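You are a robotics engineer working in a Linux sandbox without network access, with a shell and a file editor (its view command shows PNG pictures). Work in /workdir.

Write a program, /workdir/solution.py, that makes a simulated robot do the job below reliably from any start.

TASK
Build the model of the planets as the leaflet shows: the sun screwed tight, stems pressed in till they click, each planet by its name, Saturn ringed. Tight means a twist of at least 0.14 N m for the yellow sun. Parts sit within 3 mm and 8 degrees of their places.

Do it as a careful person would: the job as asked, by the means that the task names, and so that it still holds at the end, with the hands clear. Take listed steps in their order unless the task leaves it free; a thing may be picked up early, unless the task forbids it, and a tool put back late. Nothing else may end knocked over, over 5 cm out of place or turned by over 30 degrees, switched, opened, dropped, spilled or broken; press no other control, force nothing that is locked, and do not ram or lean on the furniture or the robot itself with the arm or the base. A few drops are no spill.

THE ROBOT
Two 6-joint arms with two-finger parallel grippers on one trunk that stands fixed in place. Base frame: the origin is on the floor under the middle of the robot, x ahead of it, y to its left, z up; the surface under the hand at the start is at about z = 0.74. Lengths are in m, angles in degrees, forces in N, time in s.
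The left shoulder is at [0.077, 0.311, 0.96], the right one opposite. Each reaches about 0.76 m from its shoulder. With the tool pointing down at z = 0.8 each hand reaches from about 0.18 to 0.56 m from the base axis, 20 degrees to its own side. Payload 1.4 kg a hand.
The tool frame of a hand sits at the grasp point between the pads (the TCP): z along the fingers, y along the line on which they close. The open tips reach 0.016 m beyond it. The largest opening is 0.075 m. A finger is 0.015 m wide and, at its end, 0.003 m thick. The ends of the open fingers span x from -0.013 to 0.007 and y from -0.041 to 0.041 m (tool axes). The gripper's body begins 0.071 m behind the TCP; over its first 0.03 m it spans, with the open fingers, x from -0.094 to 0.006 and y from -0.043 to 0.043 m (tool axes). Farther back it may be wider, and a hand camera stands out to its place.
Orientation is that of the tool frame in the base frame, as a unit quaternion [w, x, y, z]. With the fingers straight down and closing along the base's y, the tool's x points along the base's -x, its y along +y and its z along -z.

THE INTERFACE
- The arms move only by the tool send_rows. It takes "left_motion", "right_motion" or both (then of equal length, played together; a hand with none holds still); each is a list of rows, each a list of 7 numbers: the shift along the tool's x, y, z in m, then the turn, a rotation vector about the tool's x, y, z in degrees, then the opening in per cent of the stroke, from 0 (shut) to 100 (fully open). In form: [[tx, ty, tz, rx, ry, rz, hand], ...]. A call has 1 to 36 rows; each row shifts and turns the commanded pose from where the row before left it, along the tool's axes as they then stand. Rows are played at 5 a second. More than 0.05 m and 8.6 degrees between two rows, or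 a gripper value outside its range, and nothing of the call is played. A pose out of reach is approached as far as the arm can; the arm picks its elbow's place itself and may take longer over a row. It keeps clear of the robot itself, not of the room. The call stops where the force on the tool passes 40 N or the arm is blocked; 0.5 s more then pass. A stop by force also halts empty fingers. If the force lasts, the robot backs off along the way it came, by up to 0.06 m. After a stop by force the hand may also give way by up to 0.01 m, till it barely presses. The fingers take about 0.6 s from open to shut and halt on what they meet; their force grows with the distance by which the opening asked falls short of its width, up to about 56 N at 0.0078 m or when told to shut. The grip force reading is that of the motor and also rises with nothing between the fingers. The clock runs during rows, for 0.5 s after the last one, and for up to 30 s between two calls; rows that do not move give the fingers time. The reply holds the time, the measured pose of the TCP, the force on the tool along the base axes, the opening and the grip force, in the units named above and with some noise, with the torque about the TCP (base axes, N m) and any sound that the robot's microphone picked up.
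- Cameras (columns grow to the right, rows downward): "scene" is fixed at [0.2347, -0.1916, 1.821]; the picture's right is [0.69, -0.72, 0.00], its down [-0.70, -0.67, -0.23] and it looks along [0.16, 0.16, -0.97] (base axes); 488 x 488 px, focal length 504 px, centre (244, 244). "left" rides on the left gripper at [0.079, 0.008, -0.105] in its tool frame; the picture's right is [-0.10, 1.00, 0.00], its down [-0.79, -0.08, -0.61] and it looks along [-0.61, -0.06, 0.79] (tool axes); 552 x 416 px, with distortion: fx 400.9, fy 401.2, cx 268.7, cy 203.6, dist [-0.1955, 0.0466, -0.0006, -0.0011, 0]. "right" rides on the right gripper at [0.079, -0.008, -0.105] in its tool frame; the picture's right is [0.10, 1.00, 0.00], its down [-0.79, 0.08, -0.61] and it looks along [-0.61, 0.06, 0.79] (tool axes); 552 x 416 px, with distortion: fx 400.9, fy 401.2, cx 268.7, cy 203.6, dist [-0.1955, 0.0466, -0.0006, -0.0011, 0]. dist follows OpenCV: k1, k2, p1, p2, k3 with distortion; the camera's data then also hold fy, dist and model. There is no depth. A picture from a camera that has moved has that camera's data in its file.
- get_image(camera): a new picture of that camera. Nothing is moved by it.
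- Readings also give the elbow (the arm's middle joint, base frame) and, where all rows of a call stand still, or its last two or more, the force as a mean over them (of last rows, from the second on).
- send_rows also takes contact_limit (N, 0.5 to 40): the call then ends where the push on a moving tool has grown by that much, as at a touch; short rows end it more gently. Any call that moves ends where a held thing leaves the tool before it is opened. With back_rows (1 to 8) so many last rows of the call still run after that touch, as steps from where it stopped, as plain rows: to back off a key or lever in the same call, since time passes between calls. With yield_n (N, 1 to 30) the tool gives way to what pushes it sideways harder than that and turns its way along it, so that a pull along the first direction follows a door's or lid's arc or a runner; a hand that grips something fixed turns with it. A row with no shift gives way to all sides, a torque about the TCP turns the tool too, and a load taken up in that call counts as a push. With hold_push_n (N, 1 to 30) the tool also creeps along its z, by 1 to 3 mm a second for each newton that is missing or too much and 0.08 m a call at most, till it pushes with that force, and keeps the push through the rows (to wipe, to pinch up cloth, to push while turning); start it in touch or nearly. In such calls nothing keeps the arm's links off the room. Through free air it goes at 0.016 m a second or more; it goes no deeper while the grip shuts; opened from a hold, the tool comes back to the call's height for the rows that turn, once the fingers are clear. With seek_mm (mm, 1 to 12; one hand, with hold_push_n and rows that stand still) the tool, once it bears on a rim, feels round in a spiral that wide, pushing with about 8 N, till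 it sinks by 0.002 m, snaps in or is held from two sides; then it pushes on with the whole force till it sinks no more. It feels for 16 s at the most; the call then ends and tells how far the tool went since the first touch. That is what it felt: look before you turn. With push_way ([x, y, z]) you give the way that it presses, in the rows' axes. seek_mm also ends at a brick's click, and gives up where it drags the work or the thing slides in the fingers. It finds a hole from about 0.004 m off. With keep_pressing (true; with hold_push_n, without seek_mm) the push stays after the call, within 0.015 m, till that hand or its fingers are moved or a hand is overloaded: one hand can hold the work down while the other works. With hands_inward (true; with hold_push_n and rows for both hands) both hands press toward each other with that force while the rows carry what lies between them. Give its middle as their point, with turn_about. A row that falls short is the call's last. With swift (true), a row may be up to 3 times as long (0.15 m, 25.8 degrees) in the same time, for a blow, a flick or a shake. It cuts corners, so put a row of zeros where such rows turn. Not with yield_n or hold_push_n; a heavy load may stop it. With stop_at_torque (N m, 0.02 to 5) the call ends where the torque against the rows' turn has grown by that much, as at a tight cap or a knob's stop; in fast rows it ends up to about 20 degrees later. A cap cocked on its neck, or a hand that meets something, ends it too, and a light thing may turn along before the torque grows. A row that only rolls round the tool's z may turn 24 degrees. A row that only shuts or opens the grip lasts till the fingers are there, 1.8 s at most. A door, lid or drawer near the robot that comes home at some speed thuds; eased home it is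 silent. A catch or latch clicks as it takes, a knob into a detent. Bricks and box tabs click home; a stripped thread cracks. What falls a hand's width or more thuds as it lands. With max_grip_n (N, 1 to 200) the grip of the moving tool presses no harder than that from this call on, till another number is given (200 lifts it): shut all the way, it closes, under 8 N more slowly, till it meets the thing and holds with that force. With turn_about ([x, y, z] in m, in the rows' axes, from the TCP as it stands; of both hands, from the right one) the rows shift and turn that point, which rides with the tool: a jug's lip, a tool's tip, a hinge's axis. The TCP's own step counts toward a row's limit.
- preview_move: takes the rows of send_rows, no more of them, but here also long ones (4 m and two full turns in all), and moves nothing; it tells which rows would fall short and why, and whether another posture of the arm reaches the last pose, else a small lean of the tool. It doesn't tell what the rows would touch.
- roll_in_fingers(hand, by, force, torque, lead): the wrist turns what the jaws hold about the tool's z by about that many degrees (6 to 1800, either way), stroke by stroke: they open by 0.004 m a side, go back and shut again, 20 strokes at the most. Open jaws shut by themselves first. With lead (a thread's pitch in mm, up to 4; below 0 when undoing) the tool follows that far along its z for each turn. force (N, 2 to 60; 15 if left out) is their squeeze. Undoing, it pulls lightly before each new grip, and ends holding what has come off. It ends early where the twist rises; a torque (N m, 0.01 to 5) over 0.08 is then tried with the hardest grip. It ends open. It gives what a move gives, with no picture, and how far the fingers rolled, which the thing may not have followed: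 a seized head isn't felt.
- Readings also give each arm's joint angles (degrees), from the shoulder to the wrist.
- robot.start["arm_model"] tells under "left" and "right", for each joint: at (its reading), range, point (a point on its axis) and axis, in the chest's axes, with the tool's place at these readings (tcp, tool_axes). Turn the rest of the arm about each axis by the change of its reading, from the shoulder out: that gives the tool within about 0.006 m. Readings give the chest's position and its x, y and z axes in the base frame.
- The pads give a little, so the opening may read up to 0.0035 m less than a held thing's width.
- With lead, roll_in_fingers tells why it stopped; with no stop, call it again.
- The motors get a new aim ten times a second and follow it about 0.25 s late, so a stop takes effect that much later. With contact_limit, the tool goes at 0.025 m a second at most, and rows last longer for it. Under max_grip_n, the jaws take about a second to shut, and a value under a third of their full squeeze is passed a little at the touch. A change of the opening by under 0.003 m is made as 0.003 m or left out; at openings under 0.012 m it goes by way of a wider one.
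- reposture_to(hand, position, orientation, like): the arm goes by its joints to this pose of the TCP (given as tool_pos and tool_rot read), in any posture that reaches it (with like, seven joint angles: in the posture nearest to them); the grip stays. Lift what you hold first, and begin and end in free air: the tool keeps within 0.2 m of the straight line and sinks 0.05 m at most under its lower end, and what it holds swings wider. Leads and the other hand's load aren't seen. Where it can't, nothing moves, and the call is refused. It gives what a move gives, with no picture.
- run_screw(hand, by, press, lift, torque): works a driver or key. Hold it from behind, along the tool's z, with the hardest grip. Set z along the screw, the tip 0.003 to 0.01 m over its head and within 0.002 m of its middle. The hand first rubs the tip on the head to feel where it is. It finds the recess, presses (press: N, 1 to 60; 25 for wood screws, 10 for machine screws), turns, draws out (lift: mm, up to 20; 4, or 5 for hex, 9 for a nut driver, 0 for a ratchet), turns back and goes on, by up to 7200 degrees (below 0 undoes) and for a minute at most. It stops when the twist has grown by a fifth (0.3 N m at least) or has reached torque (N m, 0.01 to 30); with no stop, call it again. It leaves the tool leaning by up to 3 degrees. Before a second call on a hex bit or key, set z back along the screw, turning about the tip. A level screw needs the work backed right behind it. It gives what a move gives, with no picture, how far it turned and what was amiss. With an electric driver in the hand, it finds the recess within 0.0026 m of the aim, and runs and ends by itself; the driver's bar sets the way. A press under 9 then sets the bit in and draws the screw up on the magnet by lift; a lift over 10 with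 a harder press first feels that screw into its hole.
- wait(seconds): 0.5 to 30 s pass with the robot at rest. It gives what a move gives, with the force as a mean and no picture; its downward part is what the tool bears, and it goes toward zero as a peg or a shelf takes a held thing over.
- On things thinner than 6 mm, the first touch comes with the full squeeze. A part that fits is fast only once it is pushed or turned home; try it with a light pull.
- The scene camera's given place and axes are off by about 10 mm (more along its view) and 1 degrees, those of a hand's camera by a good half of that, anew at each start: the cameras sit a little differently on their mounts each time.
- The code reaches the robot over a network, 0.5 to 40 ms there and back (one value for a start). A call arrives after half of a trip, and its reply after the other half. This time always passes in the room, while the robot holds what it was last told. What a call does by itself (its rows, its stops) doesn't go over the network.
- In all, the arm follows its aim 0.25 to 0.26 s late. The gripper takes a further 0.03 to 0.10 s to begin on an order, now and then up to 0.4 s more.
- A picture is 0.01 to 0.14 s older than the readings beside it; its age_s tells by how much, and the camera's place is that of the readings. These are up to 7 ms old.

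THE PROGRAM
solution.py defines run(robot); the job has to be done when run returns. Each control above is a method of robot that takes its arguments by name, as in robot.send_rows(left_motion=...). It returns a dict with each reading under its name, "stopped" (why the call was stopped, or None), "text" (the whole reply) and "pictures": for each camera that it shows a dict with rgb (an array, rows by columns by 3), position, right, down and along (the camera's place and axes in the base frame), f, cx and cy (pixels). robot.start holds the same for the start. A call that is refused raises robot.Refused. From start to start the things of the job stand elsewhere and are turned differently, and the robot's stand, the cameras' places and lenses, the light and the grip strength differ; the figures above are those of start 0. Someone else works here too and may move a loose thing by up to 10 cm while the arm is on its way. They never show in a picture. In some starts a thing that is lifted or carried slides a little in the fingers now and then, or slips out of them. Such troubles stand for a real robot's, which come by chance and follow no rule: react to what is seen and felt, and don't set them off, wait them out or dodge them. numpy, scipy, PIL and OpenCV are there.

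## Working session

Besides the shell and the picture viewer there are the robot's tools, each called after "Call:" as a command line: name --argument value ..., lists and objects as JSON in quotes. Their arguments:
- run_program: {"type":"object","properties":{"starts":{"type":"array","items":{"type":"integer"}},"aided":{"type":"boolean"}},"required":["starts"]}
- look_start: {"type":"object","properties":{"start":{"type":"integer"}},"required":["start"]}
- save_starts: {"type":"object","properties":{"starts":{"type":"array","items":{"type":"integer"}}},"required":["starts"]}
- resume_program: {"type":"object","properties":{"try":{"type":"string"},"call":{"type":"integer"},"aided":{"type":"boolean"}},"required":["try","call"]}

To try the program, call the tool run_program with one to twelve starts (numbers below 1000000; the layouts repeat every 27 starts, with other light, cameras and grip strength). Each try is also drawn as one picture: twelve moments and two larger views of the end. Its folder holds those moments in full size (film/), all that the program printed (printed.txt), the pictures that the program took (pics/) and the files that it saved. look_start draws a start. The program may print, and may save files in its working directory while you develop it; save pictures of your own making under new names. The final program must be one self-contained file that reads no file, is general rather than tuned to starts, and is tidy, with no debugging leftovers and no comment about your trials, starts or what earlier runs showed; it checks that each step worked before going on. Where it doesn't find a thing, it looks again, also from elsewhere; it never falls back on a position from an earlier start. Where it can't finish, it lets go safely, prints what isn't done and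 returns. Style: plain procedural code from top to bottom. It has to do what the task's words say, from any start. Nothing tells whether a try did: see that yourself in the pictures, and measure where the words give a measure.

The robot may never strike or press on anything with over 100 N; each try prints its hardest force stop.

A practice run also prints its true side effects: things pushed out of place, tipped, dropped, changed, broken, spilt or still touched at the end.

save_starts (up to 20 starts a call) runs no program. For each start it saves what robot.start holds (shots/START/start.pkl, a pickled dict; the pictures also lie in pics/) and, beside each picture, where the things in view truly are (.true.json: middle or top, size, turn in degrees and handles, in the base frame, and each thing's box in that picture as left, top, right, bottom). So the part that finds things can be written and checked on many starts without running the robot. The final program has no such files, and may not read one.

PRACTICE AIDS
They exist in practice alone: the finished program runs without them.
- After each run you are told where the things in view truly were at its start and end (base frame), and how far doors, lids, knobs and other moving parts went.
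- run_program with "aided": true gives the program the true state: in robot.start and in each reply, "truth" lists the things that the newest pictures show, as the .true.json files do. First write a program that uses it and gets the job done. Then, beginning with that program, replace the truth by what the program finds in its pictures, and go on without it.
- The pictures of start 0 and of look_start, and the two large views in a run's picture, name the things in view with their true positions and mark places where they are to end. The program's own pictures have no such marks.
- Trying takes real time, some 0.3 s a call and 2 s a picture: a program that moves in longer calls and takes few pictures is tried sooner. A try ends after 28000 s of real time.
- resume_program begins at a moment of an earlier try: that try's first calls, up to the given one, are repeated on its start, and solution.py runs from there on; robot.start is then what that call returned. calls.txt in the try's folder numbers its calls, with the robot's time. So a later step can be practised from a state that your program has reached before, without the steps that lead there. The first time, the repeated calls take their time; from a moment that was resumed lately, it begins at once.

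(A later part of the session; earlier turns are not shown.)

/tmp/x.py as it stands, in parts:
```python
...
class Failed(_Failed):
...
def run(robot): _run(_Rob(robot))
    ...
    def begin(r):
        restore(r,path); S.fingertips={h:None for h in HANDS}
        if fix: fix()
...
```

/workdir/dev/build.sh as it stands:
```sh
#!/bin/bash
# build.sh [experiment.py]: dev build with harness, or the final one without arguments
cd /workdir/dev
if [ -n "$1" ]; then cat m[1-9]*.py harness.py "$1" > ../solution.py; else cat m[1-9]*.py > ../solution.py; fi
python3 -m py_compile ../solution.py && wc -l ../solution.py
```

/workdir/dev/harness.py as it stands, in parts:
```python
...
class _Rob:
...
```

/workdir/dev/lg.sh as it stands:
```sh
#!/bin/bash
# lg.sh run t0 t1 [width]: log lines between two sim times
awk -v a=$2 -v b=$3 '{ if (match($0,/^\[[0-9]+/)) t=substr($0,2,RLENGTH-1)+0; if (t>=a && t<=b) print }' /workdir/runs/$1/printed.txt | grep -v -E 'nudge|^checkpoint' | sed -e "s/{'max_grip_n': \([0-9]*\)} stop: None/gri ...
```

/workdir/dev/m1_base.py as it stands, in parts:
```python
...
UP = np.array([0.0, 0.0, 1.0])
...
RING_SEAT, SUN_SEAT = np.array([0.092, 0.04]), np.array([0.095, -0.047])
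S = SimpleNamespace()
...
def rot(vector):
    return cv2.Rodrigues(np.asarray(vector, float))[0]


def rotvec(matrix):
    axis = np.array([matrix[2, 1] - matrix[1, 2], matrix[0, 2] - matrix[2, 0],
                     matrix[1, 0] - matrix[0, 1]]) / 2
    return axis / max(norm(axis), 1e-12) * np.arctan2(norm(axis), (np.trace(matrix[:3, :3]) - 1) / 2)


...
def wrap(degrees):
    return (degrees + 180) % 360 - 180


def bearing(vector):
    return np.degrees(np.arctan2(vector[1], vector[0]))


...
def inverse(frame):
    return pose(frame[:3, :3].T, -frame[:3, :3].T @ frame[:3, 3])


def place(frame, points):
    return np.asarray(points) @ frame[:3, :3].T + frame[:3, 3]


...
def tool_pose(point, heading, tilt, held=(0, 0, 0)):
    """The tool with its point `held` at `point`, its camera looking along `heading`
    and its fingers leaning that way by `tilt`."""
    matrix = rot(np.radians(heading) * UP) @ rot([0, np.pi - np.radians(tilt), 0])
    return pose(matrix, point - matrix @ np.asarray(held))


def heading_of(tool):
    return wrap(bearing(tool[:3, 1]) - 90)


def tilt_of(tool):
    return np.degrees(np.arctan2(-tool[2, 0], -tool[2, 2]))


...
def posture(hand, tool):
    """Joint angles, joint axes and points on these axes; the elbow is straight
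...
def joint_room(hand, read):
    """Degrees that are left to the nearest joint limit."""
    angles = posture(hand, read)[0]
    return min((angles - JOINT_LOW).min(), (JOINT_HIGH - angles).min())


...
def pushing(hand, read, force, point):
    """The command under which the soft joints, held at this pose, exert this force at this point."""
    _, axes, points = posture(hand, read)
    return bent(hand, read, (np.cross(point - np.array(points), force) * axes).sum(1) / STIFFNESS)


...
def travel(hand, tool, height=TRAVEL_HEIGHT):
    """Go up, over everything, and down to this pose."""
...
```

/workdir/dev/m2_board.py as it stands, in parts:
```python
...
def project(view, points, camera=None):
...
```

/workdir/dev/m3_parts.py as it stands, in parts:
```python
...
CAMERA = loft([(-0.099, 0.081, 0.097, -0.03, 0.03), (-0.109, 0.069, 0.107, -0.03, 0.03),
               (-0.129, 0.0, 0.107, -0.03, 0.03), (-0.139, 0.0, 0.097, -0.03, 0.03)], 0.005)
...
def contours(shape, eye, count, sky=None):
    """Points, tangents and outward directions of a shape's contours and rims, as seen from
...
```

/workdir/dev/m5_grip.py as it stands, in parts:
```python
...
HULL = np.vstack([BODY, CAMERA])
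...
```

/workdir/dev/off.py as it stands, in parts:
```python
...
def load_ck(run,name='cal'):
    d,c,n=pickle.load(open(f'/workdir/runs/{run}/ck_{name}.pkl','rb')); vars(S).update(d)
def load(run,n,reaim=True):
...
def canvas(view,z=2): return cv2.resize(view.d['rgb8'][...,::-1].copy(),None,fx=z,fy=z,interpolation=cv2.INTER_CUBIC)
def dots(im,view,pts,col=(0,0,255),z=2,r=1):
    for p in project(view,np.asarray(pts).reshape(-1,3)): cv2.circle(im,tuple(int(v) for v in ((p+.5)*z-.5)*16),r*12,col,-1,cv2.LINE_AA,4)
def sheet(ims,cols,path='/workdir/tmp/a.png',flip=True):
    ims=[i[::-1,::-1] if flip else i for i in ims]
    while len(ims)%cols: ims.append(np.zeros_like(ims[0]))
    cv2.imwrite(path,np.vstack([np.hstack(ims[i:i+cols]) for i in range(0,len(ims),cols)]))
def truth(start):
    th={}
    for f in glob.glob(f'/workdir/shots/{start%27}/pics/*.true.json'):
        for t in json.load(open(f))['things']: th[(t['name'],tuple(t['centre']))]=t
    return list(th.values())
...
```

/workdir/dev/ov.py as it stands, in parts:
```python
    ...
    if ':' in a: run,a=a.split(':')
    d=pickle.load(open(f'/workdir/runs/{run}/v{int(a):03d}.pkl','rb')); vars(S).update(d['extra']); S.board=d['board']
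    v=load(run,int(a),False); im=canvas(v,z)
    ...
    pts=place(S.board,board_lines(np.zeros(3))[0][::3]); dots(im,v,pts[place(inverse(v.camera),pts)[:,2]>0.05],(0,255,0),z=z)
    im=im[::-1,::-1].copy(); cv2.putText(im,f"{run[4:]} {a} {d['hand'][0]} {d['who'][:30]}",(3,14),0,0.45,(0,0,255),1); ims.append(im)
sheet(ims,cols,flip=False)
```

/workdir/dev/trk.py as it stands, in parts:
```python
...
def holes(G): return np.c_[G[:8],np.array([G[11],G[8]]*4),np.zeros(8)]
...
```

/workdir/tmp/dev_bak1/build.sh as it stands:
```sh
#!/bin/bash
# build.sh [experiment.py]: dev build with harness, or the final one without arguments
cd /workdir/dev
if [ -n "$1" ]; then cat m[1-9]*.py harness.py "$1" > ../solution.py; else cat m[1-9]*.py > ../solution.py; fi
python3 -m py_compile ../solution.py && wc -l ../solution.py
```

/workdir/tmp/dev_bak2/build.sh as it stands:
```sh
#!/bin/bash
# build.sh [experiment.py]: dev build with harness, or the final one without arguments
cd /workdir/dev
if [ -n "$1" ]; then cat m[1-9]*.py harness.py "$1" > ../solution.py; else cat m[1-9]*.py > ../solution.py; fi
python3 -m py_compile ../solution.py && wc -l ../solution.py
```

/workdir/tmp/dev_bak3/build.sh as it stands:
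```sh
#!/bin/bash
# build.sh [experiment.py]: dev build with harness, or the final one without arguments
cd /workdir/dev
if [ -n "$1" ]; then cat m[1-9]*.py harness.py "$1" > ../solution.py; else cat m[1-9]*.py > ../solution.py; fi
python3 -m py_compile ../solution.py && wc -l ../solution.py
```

```bash
cd /workdir; python3 - <<'E'
exec(open('/workdir/dev/off.py').read())
for s in range(27):
    T=truth(s)
    st=[t for t in T if 'stem' in t['name']]
    up=[t for t in st if t['tilt']<20]; ly=[t for t in st if t['tilt']>=20]
    L=sorted([np.array(t['centre']) for t in up if 'long' in t['name']],key=lambda c:c[0])
    ring=[np.array(t['centre']) for t in T if 'ring' in t['name']]
    b=[t for t in T if 'board' in t['name']][0]
    if len(L)<2 or not ring: print(s,len(L),len(up),len(ly),len(ring),[t['name'] for t in T]); continue
    yaw=bearing(L[-1]-L[0])
    R=rot(np.radians(yaw)*UP); o=ring[0]-R@np.r_[RING_SEAT,0]
    print(s,'tray',(o[:2]*1e3).round(),round(yaw),'board',b['centre'][:2],b['yaw'],'up',len(up),[(t['name'][:5],(R.T@(np.array(t['centre'])-o)*1e3).round()[:2].tolist(),t['centre'][2],round(wrap(t['yaw']-90-yaw)),t['tilt']) for t in ly])
print(json.load(open('/workdir/shots/0/pics/000_scene.true.json')).keys())
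E
```

```text
0 tray [542. 320.] -1 board [0.437, 0.004] -168.0 up 5 [('short', [-182.0, -103.0], 0.746, -32, 90)]
1 tray [543. 247.] 1 board [0.465, -0.035] 137.0 up 5 [('short', [-196.0, -22.0], 0.746, 141, 90)]
2 tray [540. 420.] 0 board [0.457, 0.165] -19.0 up 6 [('short', [-194.0, -37.0], 0.746, 6, 90)]
3 tray [540. 370.] 0 board [0.515, 0.083] -84.0 up 5 [('short', [-149.0, -53.0], 0.749, 66, 103)]
4 tray [540. 370.] 0 board [0.51, 0.087] -94.0 up 6 [('short', [-211.0, -15.0], 0.746, 90, 90)]
5 tray [540. 420.] 0 board [0.518, 0.134] -116.0 up 5 [('short', [-105.0, -74.0], 0.751, 4, 90)]
6 tray [540. 320.] 0 board [0.516, 0.033] -64.0 up 6 []
7 tray [540. 370.] 0 board [0.493, 0.069] -89.0 up 5 [('short', [-257.0, -49.0], 0.746, -126, 90)]
8 tray [540. 370.] 0 board [0.462, 0.083] -21.0 up 5 [('short', [-132.0, -102.0], 0.746, -155, 90)]
9 tray [540. 370.] 0 board [0.485, 0.111] -150.0 up 5 [('short', [-301.0, -53.0], 0.746, 134, 90)]
10 tray [541. 460.] 1 board [0.443, 0.191] 21.0 up 5 [('short', [-254.0, -43.0], 0.746, 82, 90)]
11 tray [540. 270.] 0 board [0.48, 0.01] -159.0 up 5 [('short', [-184.0, -25.0], 0.746, 79, 90)]
12 tray [540. 370.] 0 board [0.439, 0.068] 163.0 up 5 [('short', [-300.0, -73.0], 0.746, 29, 90)]
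13 tray [542. 184.] 3 board [0.441, -0.134] 26.0 up 6 []
14 tray [540. 470.] 0 board [0.481, 0.121] -10.0 up 5 [('short', [-123.0, -96.0], 0.746, -95, 90)]
15 tray [540. 470.] 0 board [0.451, 0.116] -165.0 up 5 [('short', [-182.0, -55.0], 0.746, 115, 90)]
16 tray [540. 370.] 0 board [0.48, 0.123] 165.0 up 5 [('short', [-102.0, 1.0], 0.751, 30, 90)]
17 tray [540. 370.] 0 board [0.468, 0.049] -161.0 up 5 [('short', [-226.0, -78.0], 0.746, -18, 90)]
18 tray [540. 320.] 0 board [0.535, 0.032] -90.0 up 5 [('short', [-267.0, -37.0], 0.746, 51, 90)]
19 tray [540. 370.] 0 board [0.492, 0.139] -173.0 up 5 [('short', [-249.0, -70.0], 0.746, -102, 90)]
20 tray [543. 361.] -1 board [0.453, 0.096] -1.0 up 5 [('short', [-146.0, -3.0], 0.746, -168, 90)]
21 tray [540. 320.] 0 board [0.458, 0.071] 159.0 up 4 [('short', [-179.0, -36.0], 0.746, 59, 90)]
22 tray [540. 470.] 0 board [0.486, 0.172] 92.0 up 5 [('short', [-195.0, -19.0], 0.746, -3, 90)]
23 tray [541. 359.] 1 board [0.472, 0.03] -176.0 up 5 [('short', [-273.0, -96.0], 0.746, 139, 90)]
24 tray [543. 382.] 3 board [0.501, 0.068] -94.0 up 5 [('short', [-227.0, -78.0], 0.746, 0, 90)]
25 tray [540. 370.] 0 board [0.49, 0.123] -176.0 up 5 [('short', [-224.0, -77.0], 0.746, 80, 90)]
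26 tray [540. 470.] 0 board [0.446, 0.193] 151.0 up 6 [('short', [-137.0, -95.0], 0.746, 34, 90)]
dict_keys(['time_s', 'things'])
```

```bash
cd /workdir; dev/lg.sh 040_start47 1502 1552 200; echo ...; dev/lg.sh 040_start47 1807 2340 190 | grep -v "^\[[0-9]* c[0-9]*\] travel" | head -150
```

```text
[1502 c1037] v260 short/placed ok q0.77 s1.00 at[500.6 15.2 762.6] d[ 0.1 -0.5 -0.2] lean0.9 intool[ 6. -3.1 57. ]
[1502 c1037] shows short 260 True
[1502 c1037] DONE set_stem_Jupiter 51 s, wall 1611
[1507 c1039] travel l [435.1 328.7 790.6] head-41 tilt0 room45
[1514 c1041] travel l [435.2 327.3 790.6] head49 tilt0 room44
[1518 c1043] travel l [434.9 328. 790.6] head4 tilt0 room42
[1522 c1045] travel l [392.4 365.4 782. ] head-20 tilt0 room50
[1526 c1047] travel l [392.4 364.9 782. ] head10 tilt0 room49
[1530 c1049] travel l [392.6 364.4 782. ] head40 tilt0 room50
[1530 c1050] v264 short/loose ok q0.82 s1.00 at[396.4 352.7 748.4] d[0.4 2.4 0.4] lean91.4 intool[ -7.4 -12.2 33.9]
[1530 c1050] v265 short/loose ok q0.81 s1.00 at[396.2 352.6 748.4] d[ 0.3 -0.1 -0. ] lean90.9 intool[ -1.7 -14.2 34.3]
[1530 c1050] v266 short/loose ok q0.77 s1.00 at[395.8 351.7 749.4] d[ 0.8 -0.4 -1. ] lean90.7 intool[ 7.7 -12.6 34.6]
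[1530 c1050] v264 short/loose FAIL q0.48 s1.00 at[390.7 379.8 748. ] d[0. 0. 0.] lean88.6 intool[ 7.2 11.4 34.2]
[1530 c1050] v265 short/loose ok q0.74 s1.00 at[390.5 380.5 748.3] d[ 0.1 0.7 -0.2] lean79.8 intool[-0.9 14.3 34.5]
[1530 c1050] v266 short/loose ok q0.76 s1.00 at[387.6 377.3 755.6] d[ 4.3 -0.6 -7.3] lean80.7 intool[-2.5 12.2 28.5]
[1534 c1051] travel l [382.1 364.3 808.5] head11 tilt0 room46
[1534 c1052] v267 short/loose ok q0.80 s1.00 at[395.8 350.7 749.1] d[ 0.2 -1.  0.3] lean90.7 intool[-10.1 -18.1 60.4]
[1537 c1056] v268 short/loose ok q0.75 s1.00 at[395.9 351. 749.2] d[-0.1 0.3 -0.1] lean90.5 intool[-11.5 -14.  27.2]
[1541 c1061] l grip200 F [-3.3, -0.5, 12.0] gap 0.0529 tool [382.2 364.3 761.7] tilt-0.2 cmd-read [ -0.1 -3.8 -16.7]
[1547 c1066] l {'max_grip_n': 20} stop: stopped in row 1 (left hand): the held thing left the tool; the commanded pose is now the measured one F [-4.5, -1.0, 1.7] gap 0.0292 tool [378.7 365.7 762.7] t
[1548 c1067] FAILED the short part was missed take<take<lay_out<take_lying<stand_up
Setback: the short part was missed
[1550 c1069] l grip200 F [-0.5, -0.1, 0.3] gap 0.041 tool [379.4 364.9 762.9] tilt-0.6 cmd-read [-0.2 0.3 -0.2]
...
[1807 c1227] v311 sun/placed FAIL q0.25 s1.00 at[298.  -8.6 817.3] d[0. 0. 0.] lean0.0 intool[ 9. -0.7 45.3]
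[1807 c1227] FAILED the sun part is not where it was come_to<drag_post<bring_board_near<persist<persist
Setback: the sun part is not where it was
[1809 c1229] l grip200 F [1.2, -1.8, 0.3] gap 0.0749 tool [297.4 -4.6 862.7] tilt15.2 cmd-read [-0.7 -0.9 0.7]
[1813 c1232] r grip200 F [-1.0, 0.4, -0.5] gap 0.0749 tool [ 273.7 -460.  949.7] tilt4.8 cmd-read [-0.5 -0.3 0.1]
[1924 c1284] board [424.5 24.9 762.1] 15.4 parts post[297 -10 762] sun[297 -10 817] long[359  54 792] long[413  68 792] long[480  87 792] long[549 106 792] short[360 -34 777] short[410 -21 7
[1956 c1297] v339 short/loose ok q0.72 s1.00 at[396.4 353.7 748. ] d[ 1.4 2.4 -0.5] lean90.6 intool[ -5.2 -10.6 37.1]
[1956 c1297] v340 short/loose ok q0.80 s1.00 at[396.5 352.3 748.7] d[ 0.3 -1.4 -0.6] lean89.7 intool[ -1.5 -14.1 31.4]
[1956 c1297] v341 short/loose ok q0.82 s1.00 at[395.9 351.9 749.1] d[ 0.7 0.1 -0.5] lean89.7 intool[-13.3 -11.9 65.5]
[1956 c1297] v339 short/loose ok q0.63 s1.00 at[389.2 380.9 747.9] d[ 0.8 0.6 -0.9] lean88.8 intool[ 9.1 13.6 37.4]
[1956 c1297] v340 short/loose ok q0.62 s1.00 at[389.7 379.8 747.6] d[-0.3 -1.1 0.2] lean88.3 intool[-1.5 14.2 32.4]
[1956 c1297] v341 short/loose ok q0.63 s1.00 at[386.1 378. 754.4] d[ 3.8 1.2 -6.8] lean88.1 intool[-24.3 13.7 60.1]
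[1965 c1299] v342 short/loose ok q0.73 s1.00 at[396.7 354.1 751.2] d[ 1.9 1.4 -2.1] lean89.6 intool[-29.1  1.3 55.6]
[1968 c1303] v343 short/loose ok q0.89 s1.00 at[396.9 354.7 751. ] d[0.5 0.3 0.3] lean89.5 intool[-29.5  1.4 28.5]
[1972 c1308] l grip200 F [-1.1, -1.4, 9.0] gap 0.018 tool [388.7 384.7 762.2] tilt-0.2 cmd-read [ 0.4 -3. -13.8]
[1977 c1313] l grip20 F [-4.1, -1.4, 13.5] gap 0.0112 tool [389.5 384.4 761.6] tilt-0.2 cmd-read [ 2.1 -4.8 -19.5]
[1980 c1315] TOOK short left tilt0 room36
[1989 c1322] l grip200 F [-0.4, -0.2, 1.7] gap 0.0259 tool [321.8 293.8 762.9] tilt-1.2 cmd-read [ -2.  -2.7 -20.1]
[2009 c1332] v345 short/loose ok q0.84 s1.00 at[314.8 260.3 748.1] d[-3.1 -0.1 -1.3] lean91.7 intool[-10.7 -12.9 35.7]
[2009 c1332] v346 short/loose ok q0.88 s1.00 at[313.9 260.7 749. ] d[ 0.9 0.3 -0.9] lean91.1 intool[ -5.1 -15.4 29.6]
[2009 c1332] v347 short/loose ok q0.77 s1.00 at[313.8 260.5 749.5] d[ 0.1 -0.2 -0.4] lean91.2 intool[ 6.7 -15.1 31. ]
[2009 c1332] v345 short/loose ok q0.60 s1.00 at[317.2 288.3 746.7] d[-4.4 -1.5 -0.8] lean86.4 intool[ 3. 11.7 37. ]
[2009 c1332] v346 short/loose ok q0.64 s1.00 at[316.1 288.7 748. ] d[ 1.2 0.3 -1.3] lean86.1 intool[-5.4 12.7 30.6]
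[2009 c1332] v347 short/loose ok q0.63 s1.00 at[313. 288.3 754. ] d[ 2.9 1. -6. ] lean87.4 intool[-4.9 10.3 26.6]
[2014 c1334] v348 short/loose ok q0.83 s1.00 at[313.9 257. 750.5] d[ 3.4 -0.3 1.2] lean90.8 intool[-11.3  0.2 65.7]
[2017 c1337] v349 short/loose ok q0.81 s1.00 at[314.1 256.7 750.9] d[ 0.5 -0.2 -0.2] lean90.9 intool[ 1.6 -0. 39.5]
[2021 c1342] l grip200 F [-1.0, -0.2, 2.9] gap 0.0173 tool [316.1 279.5 764.2] tilt-34.9 cmd-read [ 2.9 -2. -1.5]
[2022 c1343] l grip200 F [-1.0, 1.1, 2.3] gap 0.0108 tool [316.8 279.4 764.3] tilt-35.2 cmd-read [ 2.2 -1.9 -1.6]
[2025 c1345] TOOK short left tilt-35 room50
[2032 c1348] v350 short/held q0.34!/0.55 s0.60 d[ 0.9 -2.2 1.1] lean8.7 intool[11.8 -2.2 25.2] gap0.0108
[2032 c1348] v350 rack hole/loose FAIL q0.00 s0.00 at[434.7 322.1 758.7] d[0. 0. 0.] lean0.1 intool[46.7 0.1 50.2]
[2034 c1350] v351 short/held q0.36!/0.56 s0.59 d[-1.1 -0.1 -0.3] lean7.9 intool[10.7 -2.3 25. ] gap0.0108
[2034 c1350] v351 rack hole/loose ok q1.00 s1.00 at[435.6 324. 761.6] d[-2.9 1.9 -0.9] lean0.2 intool[36.5 -0.5 45.4]
[2035 c1352] v352 short/held q0.46/0.54 s0.59 d[-0.1 0.  0.1] lean7.2 intool[10.6 -2.2 25.1] gap0.0108
[2035 c1352] v352 rack hole/loose ok q0.96 s1.00 at[434.6 324. 762.3] d[-0.  0. -1.3] lean0.4 intool[27.1 -2.8 36.2]
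[2038 c1356] v353 short/held q0.44/0.46 s0.59 d[-0.2 0.  0.2] lean6.1 intool[10.4 -2.2 25.2] gap0.0108
[2038 c1356] v353 rack hole/loose ok q0.88 s1.00 at[435.7 324.1 761.7] d[-0.1 0.1 1.3] lean0.3 intool[22. -3.6 33.4]
[2041 c1359] push4/0 off [-2.2 0.6 -1.7] lean6.2 F [-0.5, -1.0, 4.4] T [-0.04, 0.03, 0.0]
[2041 c1360] v354 short/held q0.61/0.62 s0.60 d[ 0. -0.  0.1] lean5.8 intool[10.4 -2.2 25.4] gap0.0108
[2041 c1360] v354 rack hole/loose FAIL q0.00 s0.12 at[435.7 324.1 761.7] d[0. 0. 0.] lean0.3 intool[16.4 -3. 30.9]
[2041 c1360] sunk? False [-2.  0.5 -1.8] est [436.2 324.8 784.8] true ('short silver stem', [0.436, 0.321, 0.781], 2)
[2050 c1362] push5/3 off [-1.8 -0.3 -1.9] lean6.0 F [0.8, 0.0, 4.1] T [0.01, 0.0, 0.02]
[2050 c1363] v355 short/held q0.54/0.59 s0.59 d[-0.1 -0.  0.1] lean5.6 intool[10.3 -2.2 25.5] gap0.0108
[2050 c1363] v355 rack hole/loose FAIL q0.00 s0.21 at[435.7 324.1 761.7] d[0. 0. 0.] lean0.3 intool[16.4 -2.2 30.7]
[2050 c1363] sunk? False [-1.6 -0.3 -1.9] est [436.5 324. 784.7] true ('short silver stem', [0.436, 0.319, 0.781], 2)
[2053 c1365] v356 short/held q0.54/0.54 s0.59 d[-0. 0. 0.] lean5.4 intool[10.2 -2.2 25.5] gap0.0108
[2053 c1365] v356 rack hole/loose ok q0.92 s1.00 at[436.2 323.5 761.8] d[-0.4 -0.7 0.3] lean0.4 intool[22. -2.9 37. ]
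[2056 c1369] v357 short/held q0.44/0.41 s0.59 d[-0.  0.  0.1] lean5.1 intool[10.2 -2.2 25.6] gap0.0108
[2056 c1369] v357 rack hole/loose ok q0.92 s1.00 at[435.7 323.2 761.6] d[ 0.4 -0.3 -0.2] lean0.5 intool[23.8 -3.1 33.6]
[2058 c1373] v358 short/held q0.56/0.59 s0.59 d[-0.1 0.  0.1] lean4.6 intool[10.1 -2.2 25.7] gap0.0108
[2058 c1373] v358 rack hole/loose ok q0.88 s1.00 at[435.2 322.7 762.1] d[-0. -0.4 -0.7] lean0.5 intool[21.7 -3.1 30.8]
[2061 c1376] push4/0 off [-2.  0.5 -2.1] lean5.4 F [-0.7, 0.3, 2.5] T [0.01, -0.11, 0.01]
[2061 c1377] v359 short/held q0.64/0.63 s0.59 d[-0.2 -0.  0.2] lean4.8 intool[ 9.9 -2.2 25.9] gap0.0108
[2061 c1377] v359 rack hole/loose FAIL q0.00 s0.29 at[435.2 322.7 762.1] d[0. 0. 0.] lean0.5 intool[15.8 -3. 31.2]
[2061 c1377] sunk? False [-1.6 0.5 -2.1] est [435.7 323.3 784.9] true ('short silver stem', [0.435, 0.319, 0.781], 2)
[2070 c1379] push5/3 off [-1.3 -1.4 -2.2] lean4.9 F [-0.1, -0.6, 3.2] T [-0.01, -0.02, 0.01]
[2070 c1380] v360 short/held q0.56/0.49 s0.59 d[-0. -0. 0.] lean4.7 intool[ 9.9 -2.3 26. ] gap0.0108
[2070 c1380] v360 rack hole/loose ok q0.61 s0.75 at[434.9 322.6 760.7] d[ 1.3 -0.1 0.6] lean0.3 intool[17.1 -1.2 31.6]
[2070 c1380] sunk? False [-1. -1.3 -0.8] est [436. 321.6 784.8] true ('short silver stem', [0.436, 0.316, 0.781], 2)
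[2073 c1382] v361 short/held q0.54/0.49 s0.59 d[-0. 0. -0.] lean4.2 intool[ 9.9 -2.3 25.9] gap0.0108
[2073 c1382] v361 rack hole/loose ok q0.96 s1.00 at[437.7 323.4 761.4] d[-2.3 0.7 1.9] lean0.2 intool[24.8 -1. 39.2]
[2076 c1386] v362 short/held q0.49/0.46 s0.59 d[-0. 0. -0.] lean4.2 intool[ 9.9 -2.3 25.9] gap0.0108
[2076 c1386] v362 rack hole/loose ok q0.88 s1.00 at[437.9 324.1 761.2] d[0. 0.6 0.3] lean0.2 intool[24.2 -2.2 35.2]
[2078 c1390] v363 short/held q0.59/0.54 s0.59 d[ 0. -0. 0.] lean3.9 intool[ 9.9 -2.3 25.9] gap0.0108
[2078 c1390] v363 rack hole/loose ok q0.92 s1.00 at[438.1 323.2 760.6] d[ 0.4 -0.9 0.4] lean0.2 intool[21.5 -2.7 31.7]
[2080 c1394] v364 short/held q0.64/0.56 s0.56 d[-0. 0. 0.] lean3.4 intool[ 9.9 -2.2 25.9] gap0.0108
[2080 c1394] v364 rack hole/loose ok q0.71 s1.00 at[437.5 322.8 761.1] d[-0.1 -0.4 -0.8] lean0.3 intool[20.3 -2.8 28.2]
[2082 c1396] v365 short/held q0.51/0.46 s0.59 d[-0. -0. -0.] lean3.7 intool[ 9.8 -2.3 25.9] gap0.0108
[2082 c1396] v365 rack hole/loose ok q0.96 s1.00 at[438.1 323.6 761.3] d[-0.5 0.8 0.4] lean0.2 intool[27.2 -3. 33.9]
[2085 c1400] v366 short/held q0.54/0.44 s0.59 d[-0. 0. 0.] lean3.6 intool[ 9.8 -2.2 26. ] gap0.0108
[2085 c1400] v366 rack hole/loose ok q0.96 s1.00 at[438. 323.5 761.1] d[ 0.2 -0.1 0.1] lean0.2 intool[25.3 -3. 38. ]
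[2087 c1404] v367 short/held q0.54/0.46 s0.59 d[-0. 0. -0.] lean3.2 intool[ 9.8 -2.2 25.9] gap0.0108
[2087 c1404] v367 rack hole/loose ok q0.92 s1.00 at[437.9 322.9 761.1] d[ 0.1 -0.6 -0.1] lean0.2 intool[21.8 -2.7 34.9]
[2091 c1407] push4/0 off [-2.6 -0. -0.6] lean3.6 F [-1.3, 0.1, -0.6] T [0.08, -0.11, 0.01]
[2091 c1408] v368 short/held q0.56/0.51 s0.56 d[ 0. -0.  0.1] lean3.5 intool[ 9.8 -2.3 26. ] gap0.0108
[2091 c1408] v368 rack hole/loose FAIL q0.00 s0.00 at[437.9 322.9 761.1] d[0. 0. 0.] lean0.2 intool[16.1 -2.6 33.1]
[2091 c1408] sunk? False [-2.6 -0. -0.7] est [436.9 322.9 785.4] true ('short silver stem', [0.436, 0.32, 0.781], 2)
[2099 c1410] push5/3 off [-3.3 -1.5 -1. ] lean3.5 F [1.2, 0.6, 3.9] T [-0.04, -0.13, -0.05]
[2099 c1411] v369 short/held q0.54/0.56 s0.59 d[ 0. -0. 0.] lean3.5 intool[ 9.8 -2.3 26. ] gap0.0108
[2099 c1411] v369 rack hole/loose FAIL q0.00 s0.08 at[437.9 322.9 761.1] d[0. 0. 0.] lean0.2 intool[15.5 -1.1 33.5]
[2099 c1411] sunk? False [-3.2 -1.5 -1. ] est [436.2 321.5 785. ] true ('short silver stem', [0.436, 0.317, 0.781], 2)
[2102 c1413] v370 short/held q0.54/0.51 s0.59 d[-0. 0. 0.] lean3.5 intool[ 9.8 -2.2 26.1] gap0.0108
[2102 c1413] v370 rack hole/loose ok q0.92 s1.00 at[437.8 323.7 761.3] d[-0.1 0.8 -0.2] lean0.2 intool[22. -1.7 39. ]
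[2105 c1417] v371 short/held q0.44/0.41 s0.56 d[-0.  0.  0.1] lean3.6 intool[ 9.8 -2.2 26.1] gap0.0108
[2105 c1417] v371 rack hole/loose ok q0.96 s1.00 at[437.7 324. 761.2] d[0.1 0.4 0. ] lean0.3 intool[22.3 -4.1 35.5]
[2107 c1421] v372 short/held q0.59/0.59 s0.56 d[ 0.1 -0.1 -0. ] lean3.7 intool[ 9.9 -2.3 26.1] gap0.0108
[2107 c1421] v372 rack hole/loose ok q0.67 s1.00 at[437.7 324.1 760.9] d[0.2 0.1 0.1] lean0.3 intool[18.1 -4. 31.6]
[2109 c1422] push4/0 off [-1.5 1.5 -1.9] lean4.0 F [1.0, 0.1, 3.7] T [0.01, -0.09, 0.05]
[2109 c1423] v373 short/held q0.62/0.59 s0.59 d[-0.1 0.  0. ] lean4.0 intool[ 9.8 -2.3 26.1] gap0.0108
[2109 c1423] v373 rack hole/loose FAIL q0.00 s0.38 at[437.7 324.1 760.9] d[0. 0. 0.] lean0.3 intool[15.9 -4.1 31.5]
[2109 c1423] sunk? False [-1.4 1.6 -1.9] est [438. 325.8 784. ] true ('short silver stem', [0.438, 0.32, 0.78], 2)
[2118 c1425] push5/3 off [-11.4  0.2 -10.5] lean6.4 F [-0.3, -1.1, 1.5] T [0.04, -0.13, -0.01]
[2118 c1426] v374 short/held q0.45/0.46 s0.59 d[ 0.4 0.1 -1.1] lean6.0 intool[10.2 -2.1 25. ] gap0.0108
[2118 c1426] v374 rack hole/loose FAIL q0.00 s0.00 at[437.7 324.1 760.9] d[0. 0. 0.] lean0.3 intool[ 2.9 -3.1 33.7]
[2118 c1426] sunk? False [-12.5  0.3 -10.1] est [427.9 324.7 775.7] true ('short silver stem', [0.429, 0.32, 0.771], 4)
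[2121 c1428] v375 short/held q0.63/0.51 s0.59 d[ 0. -0. -0.1] lean2.8 intool[10.2 -2.2 24.9] gap0.0108
[2121 c1428] v375 rack hole/loose ok q0.96 s1.00 at[435.1 324.2 758.4] d[ 3.6 0.2 -0.6] lean0.5 intool[30. -3.8 36.8]
[2123 c1432] v376 short/held q0.56/0.59 s0.59 d[-0. -0. 0.] lean2.6 intool[10.2 -2.2 25. ] gap0.0108
[2123 c1432] v376 rack hole/loose ok q0.96 s1.00 at[435.3 322.7 758.2] d[ 0.1 -1.6 0.1] lean0.5 intool[27.3 -3. 36. ]
[2126 c1436] v377 short/held q0.54/0.51 s0.59 d[ 0. -0. 0.] lean2.6 intool[10.2 -2.2 25. ] gap0.0108
[2126 c1436] v377 rack hole/loose ok q0.92 s1.00 at[434. 322.7 759.2] d[-0.1 0.1 -1.6] lean0.6 intool[21.9 -1.3 32.6]
[2128 c1440] v378 short/held q0.66/0.56 s0.59 d[-0. -0. 0.] lean1.8 intool[10.2 -2.2 25. ] gap0.0108
[2128 c1440] v378 rack hole/loose ok q0.92 s1.00 at[433.4 322.8 759.5] d[ 0.2 0.2 -0.6] lean0.7 intool[21.6 -0.5 29.3]
[2131 c1444] v379 short/held q0.63/0.56 s0.59 d[-0. 0. 0.] lean1.4 intool[10.2 -2.2 25. ] gap0.0108
[2131 c1444] v379 rack hole/loose ok q0.83 s1.00 at[433.3 323.1 759.4] d[0.1 0.3 0.1] lean0.8 intool[20.6 -0.8 30.6]
[2133 c1445] push4/0 off [-0.4 -1.4 1. ] lean2.3 F [0.1, 0.8, 2.8] T [-0.01, -0.04, -0.01]
[2133 c1446] v380 short/held q0.66/0.59 s0.59 d[-0. -0. 0.] lean2.2 intool[10.2 -2.2 25. ] gap0.0108
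[2133 c1446] v380 rack hole/loose ok q0.88 s1.00 at[432.5 323.4 758.6] d[ 1.1 0.3 -0.2] lean0.9 intool[20.2 -0.7 31.3]
[2133 c1446] sunk? False [ 0.4 -1.7 1.8] est [433.9 321.8 785.4] true ('short silver stem', [0.435, 0.318, 0.781], 1)
[2142 c1448] push5/3 off [ 0.7 -4.1 1.5] lean2.5 F [-0.5, 0.1, 5.5] T [0.0, -0.06, -0.01]
[2142 c1449] v381 short/held q0.59/0.54 s0.59 d[ 0. -0. -0.] lean2.5 intool[10.2 -2.2 25. ] gap0.0108
[2142 c1449] v381 rack hole/loose ok q0.92 s1.00 at[432.1 323.2 758.4] d[ 0.4 -0.2 -0.2] lean0.9 intool[20.5 1.5 30.8]
[2142 c1449] sunk? False [ 1.1 -3.9 1.6] est [434.2 319.5 785.1] true ('short silver stem', [0.435, 0.316, 0.781], 2)
[2145 c1451] v382 short/held q0.51/0.54 s0.59 d[-0. 0. 0.] lean2.3 intool[10.2 -2.2 25. ] gap0.0108
[2145 c1451] v382 rack hole/loose ok q1.00 s1.00 at[433.9 324.2 759.1] d[-1.6 0.9 1.2] lean0.8 intool[26.3 1. 37.6]
[2147 c1455] v383 short/held q0.59/0.51 s0.59 d[-0. 0. 0.] lean2.6 intool[10.2 -2.2 25. ] gap0.0108
[2147 c1455] v383 rack hole/loose ok q1.00 s1.00 at[433.6 324.8 759.1] d[ 0.2 0.6 -0.2] lean0.7 intool[25.5 -2.3 33.7]
[2150 c1459] v384 short/held q0.63/0.54 s0.59 d[ 0. -0. -0.] lean2.4 intool[10.2 -2.2 25. ] gap0.0108
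[2150 c1459] v384 rack hole/loose ok q0.96 s1.00 at[433. 324.5 759.4] d[ 0.1 -0.2 -0.7] lean0.8 intool[22.8 -2.5 27.7]
[2152 c1463] v385 short/held q0.56/0.54 s0.59 d[0. 0. 0.] lean1.9 intool[10.2 -2.2 25. ] gap0.0108
[2152 c1463] v385 rack hole/loose ok q0.92 s1.00 at[432.4 323.8 759.5] d[ 0.2 -0.7 -0.5] lean0.8 intool[22.9 -2.6 27.5]
[2155 c1466] push4/0 off [3.7 1.1 0.8] lean2.4 F [-2.9, -1.8, 4.8] T [0.0, 0.01, 0.06]
[2155 c1467] v386 short/held q0.61/0.54 s0.59 d[-0. -0. 0.] lean2.3 intool[10.2 -2.2 25. ] gap0.0108
[2155 c1467] v386 rack hole/loose ok q0.96 s1.00 at[431.4 324.2 758.7] d[ 1.2 0.4 -0.3] lean1.0 intool[22.6 -2.9 27.6]
[2155 c1467] sunk? False [4.7 0.7 1.6] est [437.2 325. 785.2] true ('short silver stem', [0.438, 0.32, 0.781], 1)
[2164 c1469] push5/3 off [ 5. -0.2 1.4] lean2.6 F [0.5, 0.2, 5.4] T [-0.01, -0.12, -0.03]
[2164 c1470] v387 short/held q0.63/0.56 s0.59 d[-0. -0. -0.] lean2.6 intool[10.2 -2.2 25. ] gap0.0108
[2164 c1470] v387 rack hole/loose ok q1.00 s1.00 at[430.5 323.9 758.6] d[ 0.6 -0.3 -0.7] lean1.0 intool[23.2 -2.2 26.7]
[2164 c1470] sunk? False [5.9 0.1 1.5] est [437.5 324.2 785.1] true ('short silver stem', [0.439, 0.32, 0.781], 2)
[2167 c1472] v388 short/held q0.54/0.54 s0.59 d[-0.  0. -0.1] lean2.6 intool[10.2 -2.2 24.9] gap0.0108
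[2167 c1472] v388 rack hole/loose ok q1.00 s1.00 at[432. 323.7 759.4] d[-1.5 -0.2 0.7] lean1.0 intool[29.5 -2.7 32.5]
[2170 c1476] v389 short/held q0.59/0.51 s0.59 d[ 0. 0. -0.] lean2.6 intool[10.2 -2.2 24.9] gap0.0108
[2170 c1476] v389 rack hole/loose ok q1.00 s1.00 at[431.6 323.5 759.6] d[ 0. -0.2 -0.5] lean1.0 intool[25.3 -2.7 37.5]
[2172 c1480] v390 short/held q0.56/0.49 s0.59 d[-0. -0. 0.] lean2.1 intool[10.2 -2.2 24.9] gap0.0108
[2172 c1480] v390 rack hole/loose ok q0.92 s1.00 at[431.1 323.2 759.9] d[ 0.1 -0.3 -0.6] lean0.9 intool[22.3 -2.8 35. ]
[2174 c1484] v391 short/held q0.63/0.59 s0.59 d[0. 0. 0.] lean2.1 intool[10.2 -2.2 25. ] gap0.0108
[2174 c1484] v391 rack hole/loose FAIL q0.00 s0.08 at[431.1 323.2 759.9] d[0. 0. 0.] lean0.9 intool[17.7 -2.8 33.4]
[2177 c1488] v392 short/held q0.61/0.61 s0.59 d[-0. 0. 0.] lean1.1 intool[10.2 -2.2 25. ] gap0.0108
[2177 c1488] v392 rack hole/loose FAIL q0.00 s0.29 at[431.1 323.2 759.9] d[0. 0. 0.] lean0.9 intool[18.4 -2.6 32.5]
[2179 c1490] push4/0 off [-11.  0.3 -7.8] lean4.2 F [2.5, 0.3, -1.2] T [0.05, -0.16, 0.02]
[2179 c1491] v393 short/held q0.54/0.51 s0.59 d[ 0. 0. -0.] lean4.1 intool[10.2 -2.1 25. ] gap0.0108
[2179 c1491] v393 rack hole/loose FAIL q0.00 s0.00 at[431.1 323.2 759.9] d[0. 0. 0.] lean0.9 intool[ 5.5 -3.1 34.4]
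[2179 c1491] sunk? False [-11.  0.4 -7.8] est [421.8 323.6 777. ] true ('short silver stem', [0.423, 0.32, 0.772], 3)
[2188 c1493] push5/3 off [-14.  0.9 -9. ] lean4.8 F [-0.8, -0.5, 1.9] T [0.04, -0.06, 0.05]
[2188 c1494] v394 short/held q0.46/0.51 s0.59 d[-0.1 0.  0. ] lean4.7 intool[10.1 -2.1 25. ] gap0.0108
[2188 c1494] v394 rack hole/loose FAIL q0.00 s0.00 at[431.1 323.2 759.9] d[0. 0. 0.] lean0.9 intool[ 2.7 -3.8 35.8]
[2188 c1494] sunk? False [-14.  0.9 -8.9] est [419.2 324.1 775.9] true ('short silver stem', [0.421, 0.32, 0.771], 3)
[2191 c1496] v395 short/held q0.63/0.51 s0.59 d[-0. -0. 0.] lean2.3 intool[10.1 -2.1 25. ] gap0.0108
[2191 c1496] v395 rack hole/loose ok q1.00 s1.00 at[429.1 323.5 757.8] d[ 2.9 0.3 -0.3] lean0.6 intool[26.1 -3.1 40.1]
[2193 c1500] v396 short/held q0.49/0.54 s0.59 d[ 0. -0. 0.] lean2.4 intool[10.2 -2.1 25. ] gap0.0108
```

```bash
cd /workdir; cat > dev/hv.py <<'E'
# hv.py cols zoom half run:n ... : crops round the held part, raw and with the believed outline (before that view's fit)
exec(open('/workdir/dev/off.py').read())
cols,z,half=int(sys.argv[1]),float(sys.argv[2]),int(sys.argv[3]); ims=[]
for a in sys.argv[4:]:
    if ':' in a: run,a=a.split(':')
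    d=pickle.load(open(f'/workdir/runs/{run}/v{int(a):03d}.pkl','rb')); vars(S).update(d['extra']); S.board=d['board']
    v=load(run,int(a),False); p=S.held[v.hand]; f=v.tool@inverse(p.carrier)@p.frame
    c=project(v,place(f,(p.shape.top+p.shape.bottom)/2*UP)); x,y=int(np.clip(c[0],half,552-half)),int(np.clip(c[1],half,416-half))
    for k in (0,1):
        im=canvas(v,z)
        if k: dots(im,v,place(f,contours(p.shape,place(inverse(f),v.camera[:3,3]),16)[0]),z=z)
        im=im[int((y-half)*z):int((y+half)*z),int((x-half)*z):int((x+half)*z)][::-1,::-1].copy(); cv2.putText(im,f"{run[4:]} {a}",(3,14),0,0.45,(0,0,255),1); ims.append(im)
sheet(ims,cols,flip=False)
E
python3 dev/hv.py 4 2.2 90 040_start47:350 351 353 380
```

```text
(no output)
```

View /workdir/tmp/a.png

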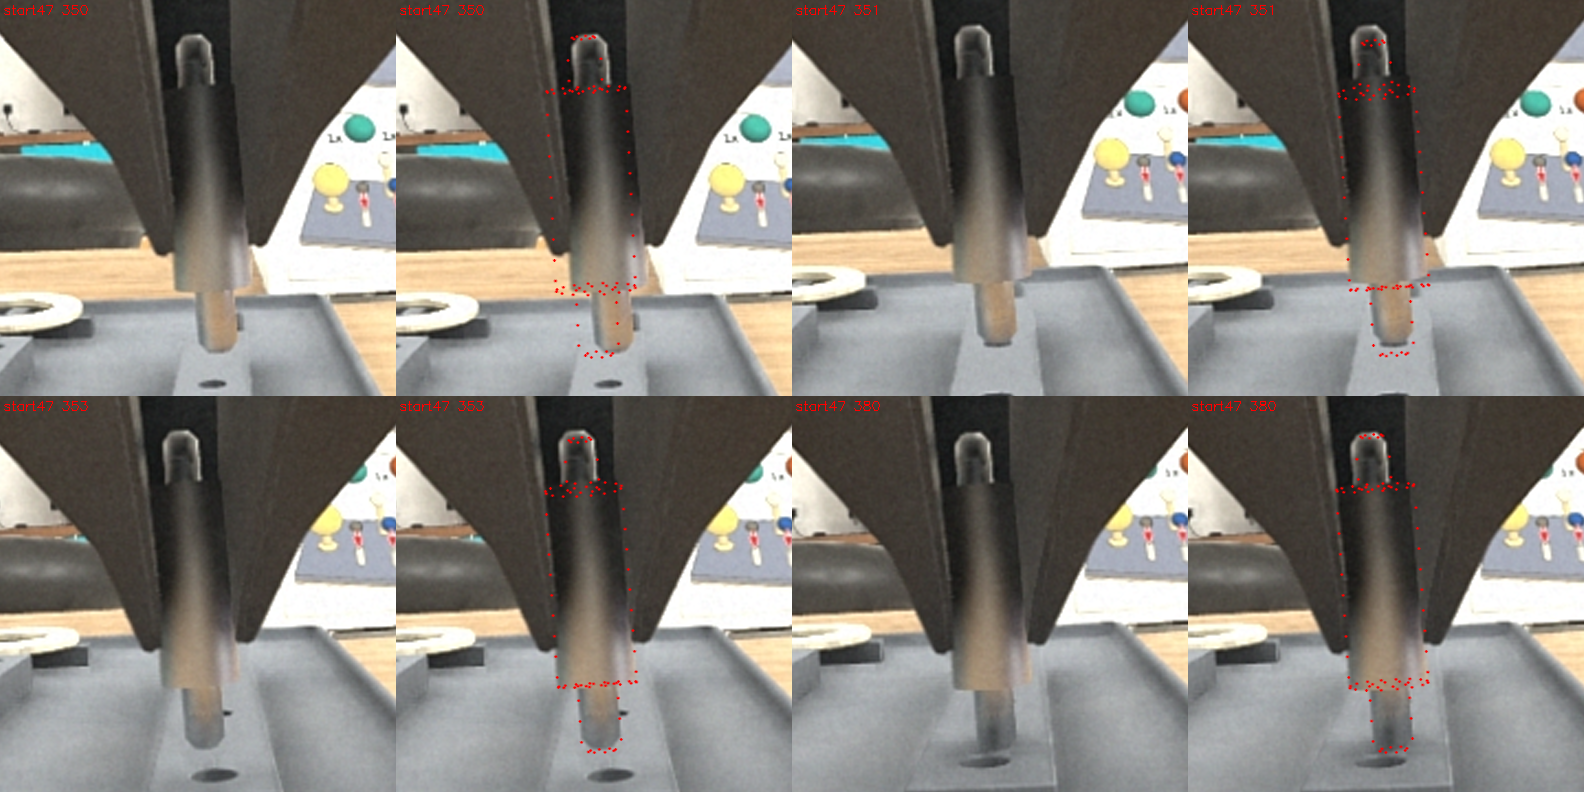

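```bash
cd /workdir
sed -n 665,682p runs/040_start60/calls.txt | cut -c1-200; dev/lg.sh 040_start60 905 926 230 | grep -E "push|travel" | head; python3 - <<'E'
exec(open('/workdir/dev/off.py').read())
load_ck('040_start60','set_stem_Neptune')
for n in range(140,175):
    d=pickle.load(open(f'/workdir/runs/040_start60/v{n:03d}.pkl','rb'))
    if 905<d['t']<926:
        r=d['read']; foot=place(d['tool'],[0,0,0.04]); h=d['hand']
        print(n,d['t'],h,r[:3,3],heading_of(r),tilt_of(r),'cam',place(r,[0.089,0,-0.119]), posture(h,r)[0])
        for f in (5,8,11,20,32):
            c=pushing(h,r,-f*UP,foot); P=place(c,CAMERA); print('   ',f,c[:3,3],round(tilt_of(c),1),P[:,0].min(),P[P[:,0].argmin()],P[:,2].min())
E
```

```text
665 911.6 s send_rows
666 911.6 s get_image
667 912.7 s send_rows
668 913.6 s send_rows
669 914.8 s send_rows
670 915.5 s send_rows
671 916.2 s send_rows
672 916.9 s send_rows
673 917.6 s send_rows
674 918.4 s send_rows
675 919.1 s send_rows
676 919.8 s send_rows
677 920.5 s send_rows
678 923.8 s send_rows
679 925.8 s send_rows
680 927.5 s send_rows
681 932.5 s send_rows
682 933.4 s send_rows
[912 c665] push4/0 off [-1.2 0.7 -4.8] lean0.3 F [0.6, -0.8, 2.5] T [0.0, -0.05, 0.01]
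[913 c667] push4/0 off [-0.9 0.3 -8.3] lean0.1 F [0.7, -1.1, 1.7] T [0.05, 0.02, -0.04]
[914 c668] push5/0 off [-0.9 0.1 -8.8] lean0.1 F [2.6, -3.0, 4.8] T [0.08, 0.06, -0.01]
[915 c669] push8/0 off [-1.  0.2 -9.3] lean0.1 F [1.2, -1.4, 8.2] T [0.06, 0.0, 0.0]
[916 c670] push11/0 off [-1.1 0.1 -9.3] lean0.1 F [0.7, 0.8, 8.1] T [0.0, -0.05, 0.0]
[916 c671] push14/0 off [-1.1 0.1 -9.3] lean0.1 F [0.6, 0.1, 8.1] T [0.03, -0.1, -0.06]
[917 c672] push17/0 off [-1.1 0.1 -9.3] lean0.1 F [-1.0, -0.1, 7.5] T [0.07, -0.07, 0.0]
[918 c673] push20/0 off [-1.1 0.1 -9.3] lean0.1 F [0.5, 0.4, 8.0] T [0.0, -0.04, -0.01]
[918 c674] push23/0 off [-1.1 0.1 -9.3] lean0.1 F [0.0, 1.3, 7.3] T [0.03, -0.1, -0.04]
[919 c675] push26/0 off [-1.1 0.1 -9.3] lean0.1 F [0.5, 0.9, 8.6] T [0.02, -0.07, -0.06]
155 905.4 left [0.2805 0.0845 0.8031] 19.855459870405184 15.494360966010627 cam [0.1699 0.0448 0.894 ] [ 44.6342  18.7398 124.9648  29.3574 103.8891  63.6634]
    5 [0.2735 0.0906 0.7955] 14.4 0.13650515790002668 [0.1365 0.0702 0.8945] 0.8662606741223657
    8 [0.2692 0.0944 0.7911] 13.8 0.13388164352596743 [0.1339 0.0725 0.8921] 0.8625618682930007
    11 [0.2649 0.0982 0.7868] 13.2 0.1312401499005993 [0.1312 0.075  0.8897] 0.8589718764020209
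    20 [0.2516 0.1099 0.7749] 11.3 0.12322329521216663 [0.1232 0.0823 0.8833] 0.8488613569555195
    32 [0.2333 0.126  0.7611] 8.7 0.11237613584137653 [0.1124 0.0922 0.8761] 0.8369394322018731
156 907.8 left [0.2796 0.0838 0.8005] 19.873352449160564 15.402078656867962 cam [0.1692 0.0439 0.8916] [ 44.8301  19.2318 125.0163  29.0255 103.8878  63.8852]
    5 [0.2727 0.0899 0.7929] 14.4 0.13588617666443795 [0.1359 0.0692 0.8922] 0.8638158418623232
    8 [0.2685 0.0936 0.7886] 13.8 0.1332955972443956 [0.1333 0.0716 0.8897] 0.860131613561659
    11 [0.2642 0.0974 0.7844] 13.1 0.13068666765645406 [0.1307 0.074  0.8874] 0.8565533130121075
    20 [0.2511 0.109  0.7725] 11.3 0.12276463616047531 [0.1228 0.0813 0.8809] 0.8464605809215214
    32 [0.2331 0.125  0.7588] 8.8 0.11203488609308271 [0.112  0.0911 0.8736] 0.8345223910966417
157 910.1 left [0.2807 0.0827 0.7987] 19.906114416779815 15.329466107244428 cam [0.1705 0.0424 0.8899] [ 44.8522  19.9651 124.4705  29.1015 103.9321  63.937 ]
    5 [0.2739 0.0887 0.7911] 14.3 0.13731520197587557 [0.1373 0.0676 0.8906] 0.862014119926302
    8 [0.2697 0.0923 0.7868] 13.7 0.13476236995371707 [0.1348 0.0699 0.8881] 0.8583103013721828
    11 [0.2655 0.096  0.7825] 13.1 0.1321902111804347 [0.1322 0.0723 0.8857] 0.8547092142081335
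    20 [0.2526 0.1074 0.7706] 11.3 0.12437203600987384 [0.1244 0.0794 0.8791] 0.8445290962640613
    32 [0.2348 0.1232 0.7567] 8.8 0.11376355770070115 [0.1138 0.0891 0.8715] 0.8324307939796699
158 911.6 left [0.2793 0.0832 0.7946] 20.002904412964767 15.307280429127385 cam [0.1692 0.0429 0.8859] [ 44.9286  20.2909 125.2292  27.9562 103.8781  64.123 ]
    5 [0.2724 0.0893 0.7871] 14.3 0.13585504587719247 [0.1359 0.0682 0.8866] 0.8581178261652687
    8 [0.2683 0.093  0.7828] 13.7 0.13327096442566794 [0.1333 0.0706 0.8842] 0.8544689555692089
    11 [0.264  0.0967 0.7787] 13.1 0.13066859254209962 [0.1307 0.0729 0.8818] 0.8509232902996235
    20 [0.251  0.1083 0.767 ] 11.3 0.12276596579506749 [0.1228 0.0802 0.8754] 0.84091198236196
    32 [0.2332 0.1242 0.7534] 8.8 0.11205917519717484 [0.1121 0.0901 0.8681] 0.8290436024590329
```

```bash
cd /workdir/dev; cat > x19.py <<'E'
def run(robot):
    robot=_Rob(robot); begin(robot); hand='left'
    S.parts=[]
    def prev(goal):
        last=S.command[hand]; shift,turn=goal[:3,3]-last[:3,3],rotvec(last[:3,:3].T@goal[:3,:3])
        r=robot.preview_move(left_motion=[[float(v) for v in np.r_[last[:3,:3].T@shift,np.degrees(turn)]]+[16.0]])
        return r
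    S.opening[hand]=0.012
    travel(hand,tool_pose(np.array([0.30,0.083,0.88]),20,15))
    r=prev(tool_pose(np.array([0.233,0.124,0.7534]),20,8.8)); print(r.keys()); print(r['text'])
    r=prev(tool_pose(np.array([0.33,0.124,0.7534]),20,8.8)); print(r['text'])
    ok=r['text']
    for y in (0.1,-0.02,0.2):
      for head,tilt in ((20,10),(-30,10),(-30,0),(60,0),(-90,0),(-90,15),(-30,25)):
        out=[]
        for z in (0.755,0.785):
            lo,hi=0.15,0.40
            for k in range(6):
                m=(lo+hi)/2; t=prev(tool_pose(np.array([m,y,z]),head,tilt))['text']
                if t[:25]==ok[:25]: hi=m
                else: lo=m; why=t
            T=tool_pose(np.array([hi,y,z]),head,tilt); P=place(T,HULL); low=P[P[:,2]<0.85]
            out.append(f"z{z} x{hi:.3f} hullx{P[:,0].min():.3f} lowx{low[:,0].min() if len(low) else 0:.3f} camz{place(T,CAMERA)[:,2].min():.3f} room{joint_room(hand,T):.0f}")
        print(y,head,tilt,out,why[20:110])
E
./build.sh x19.py
```

```text
2285 ../solution.py
```

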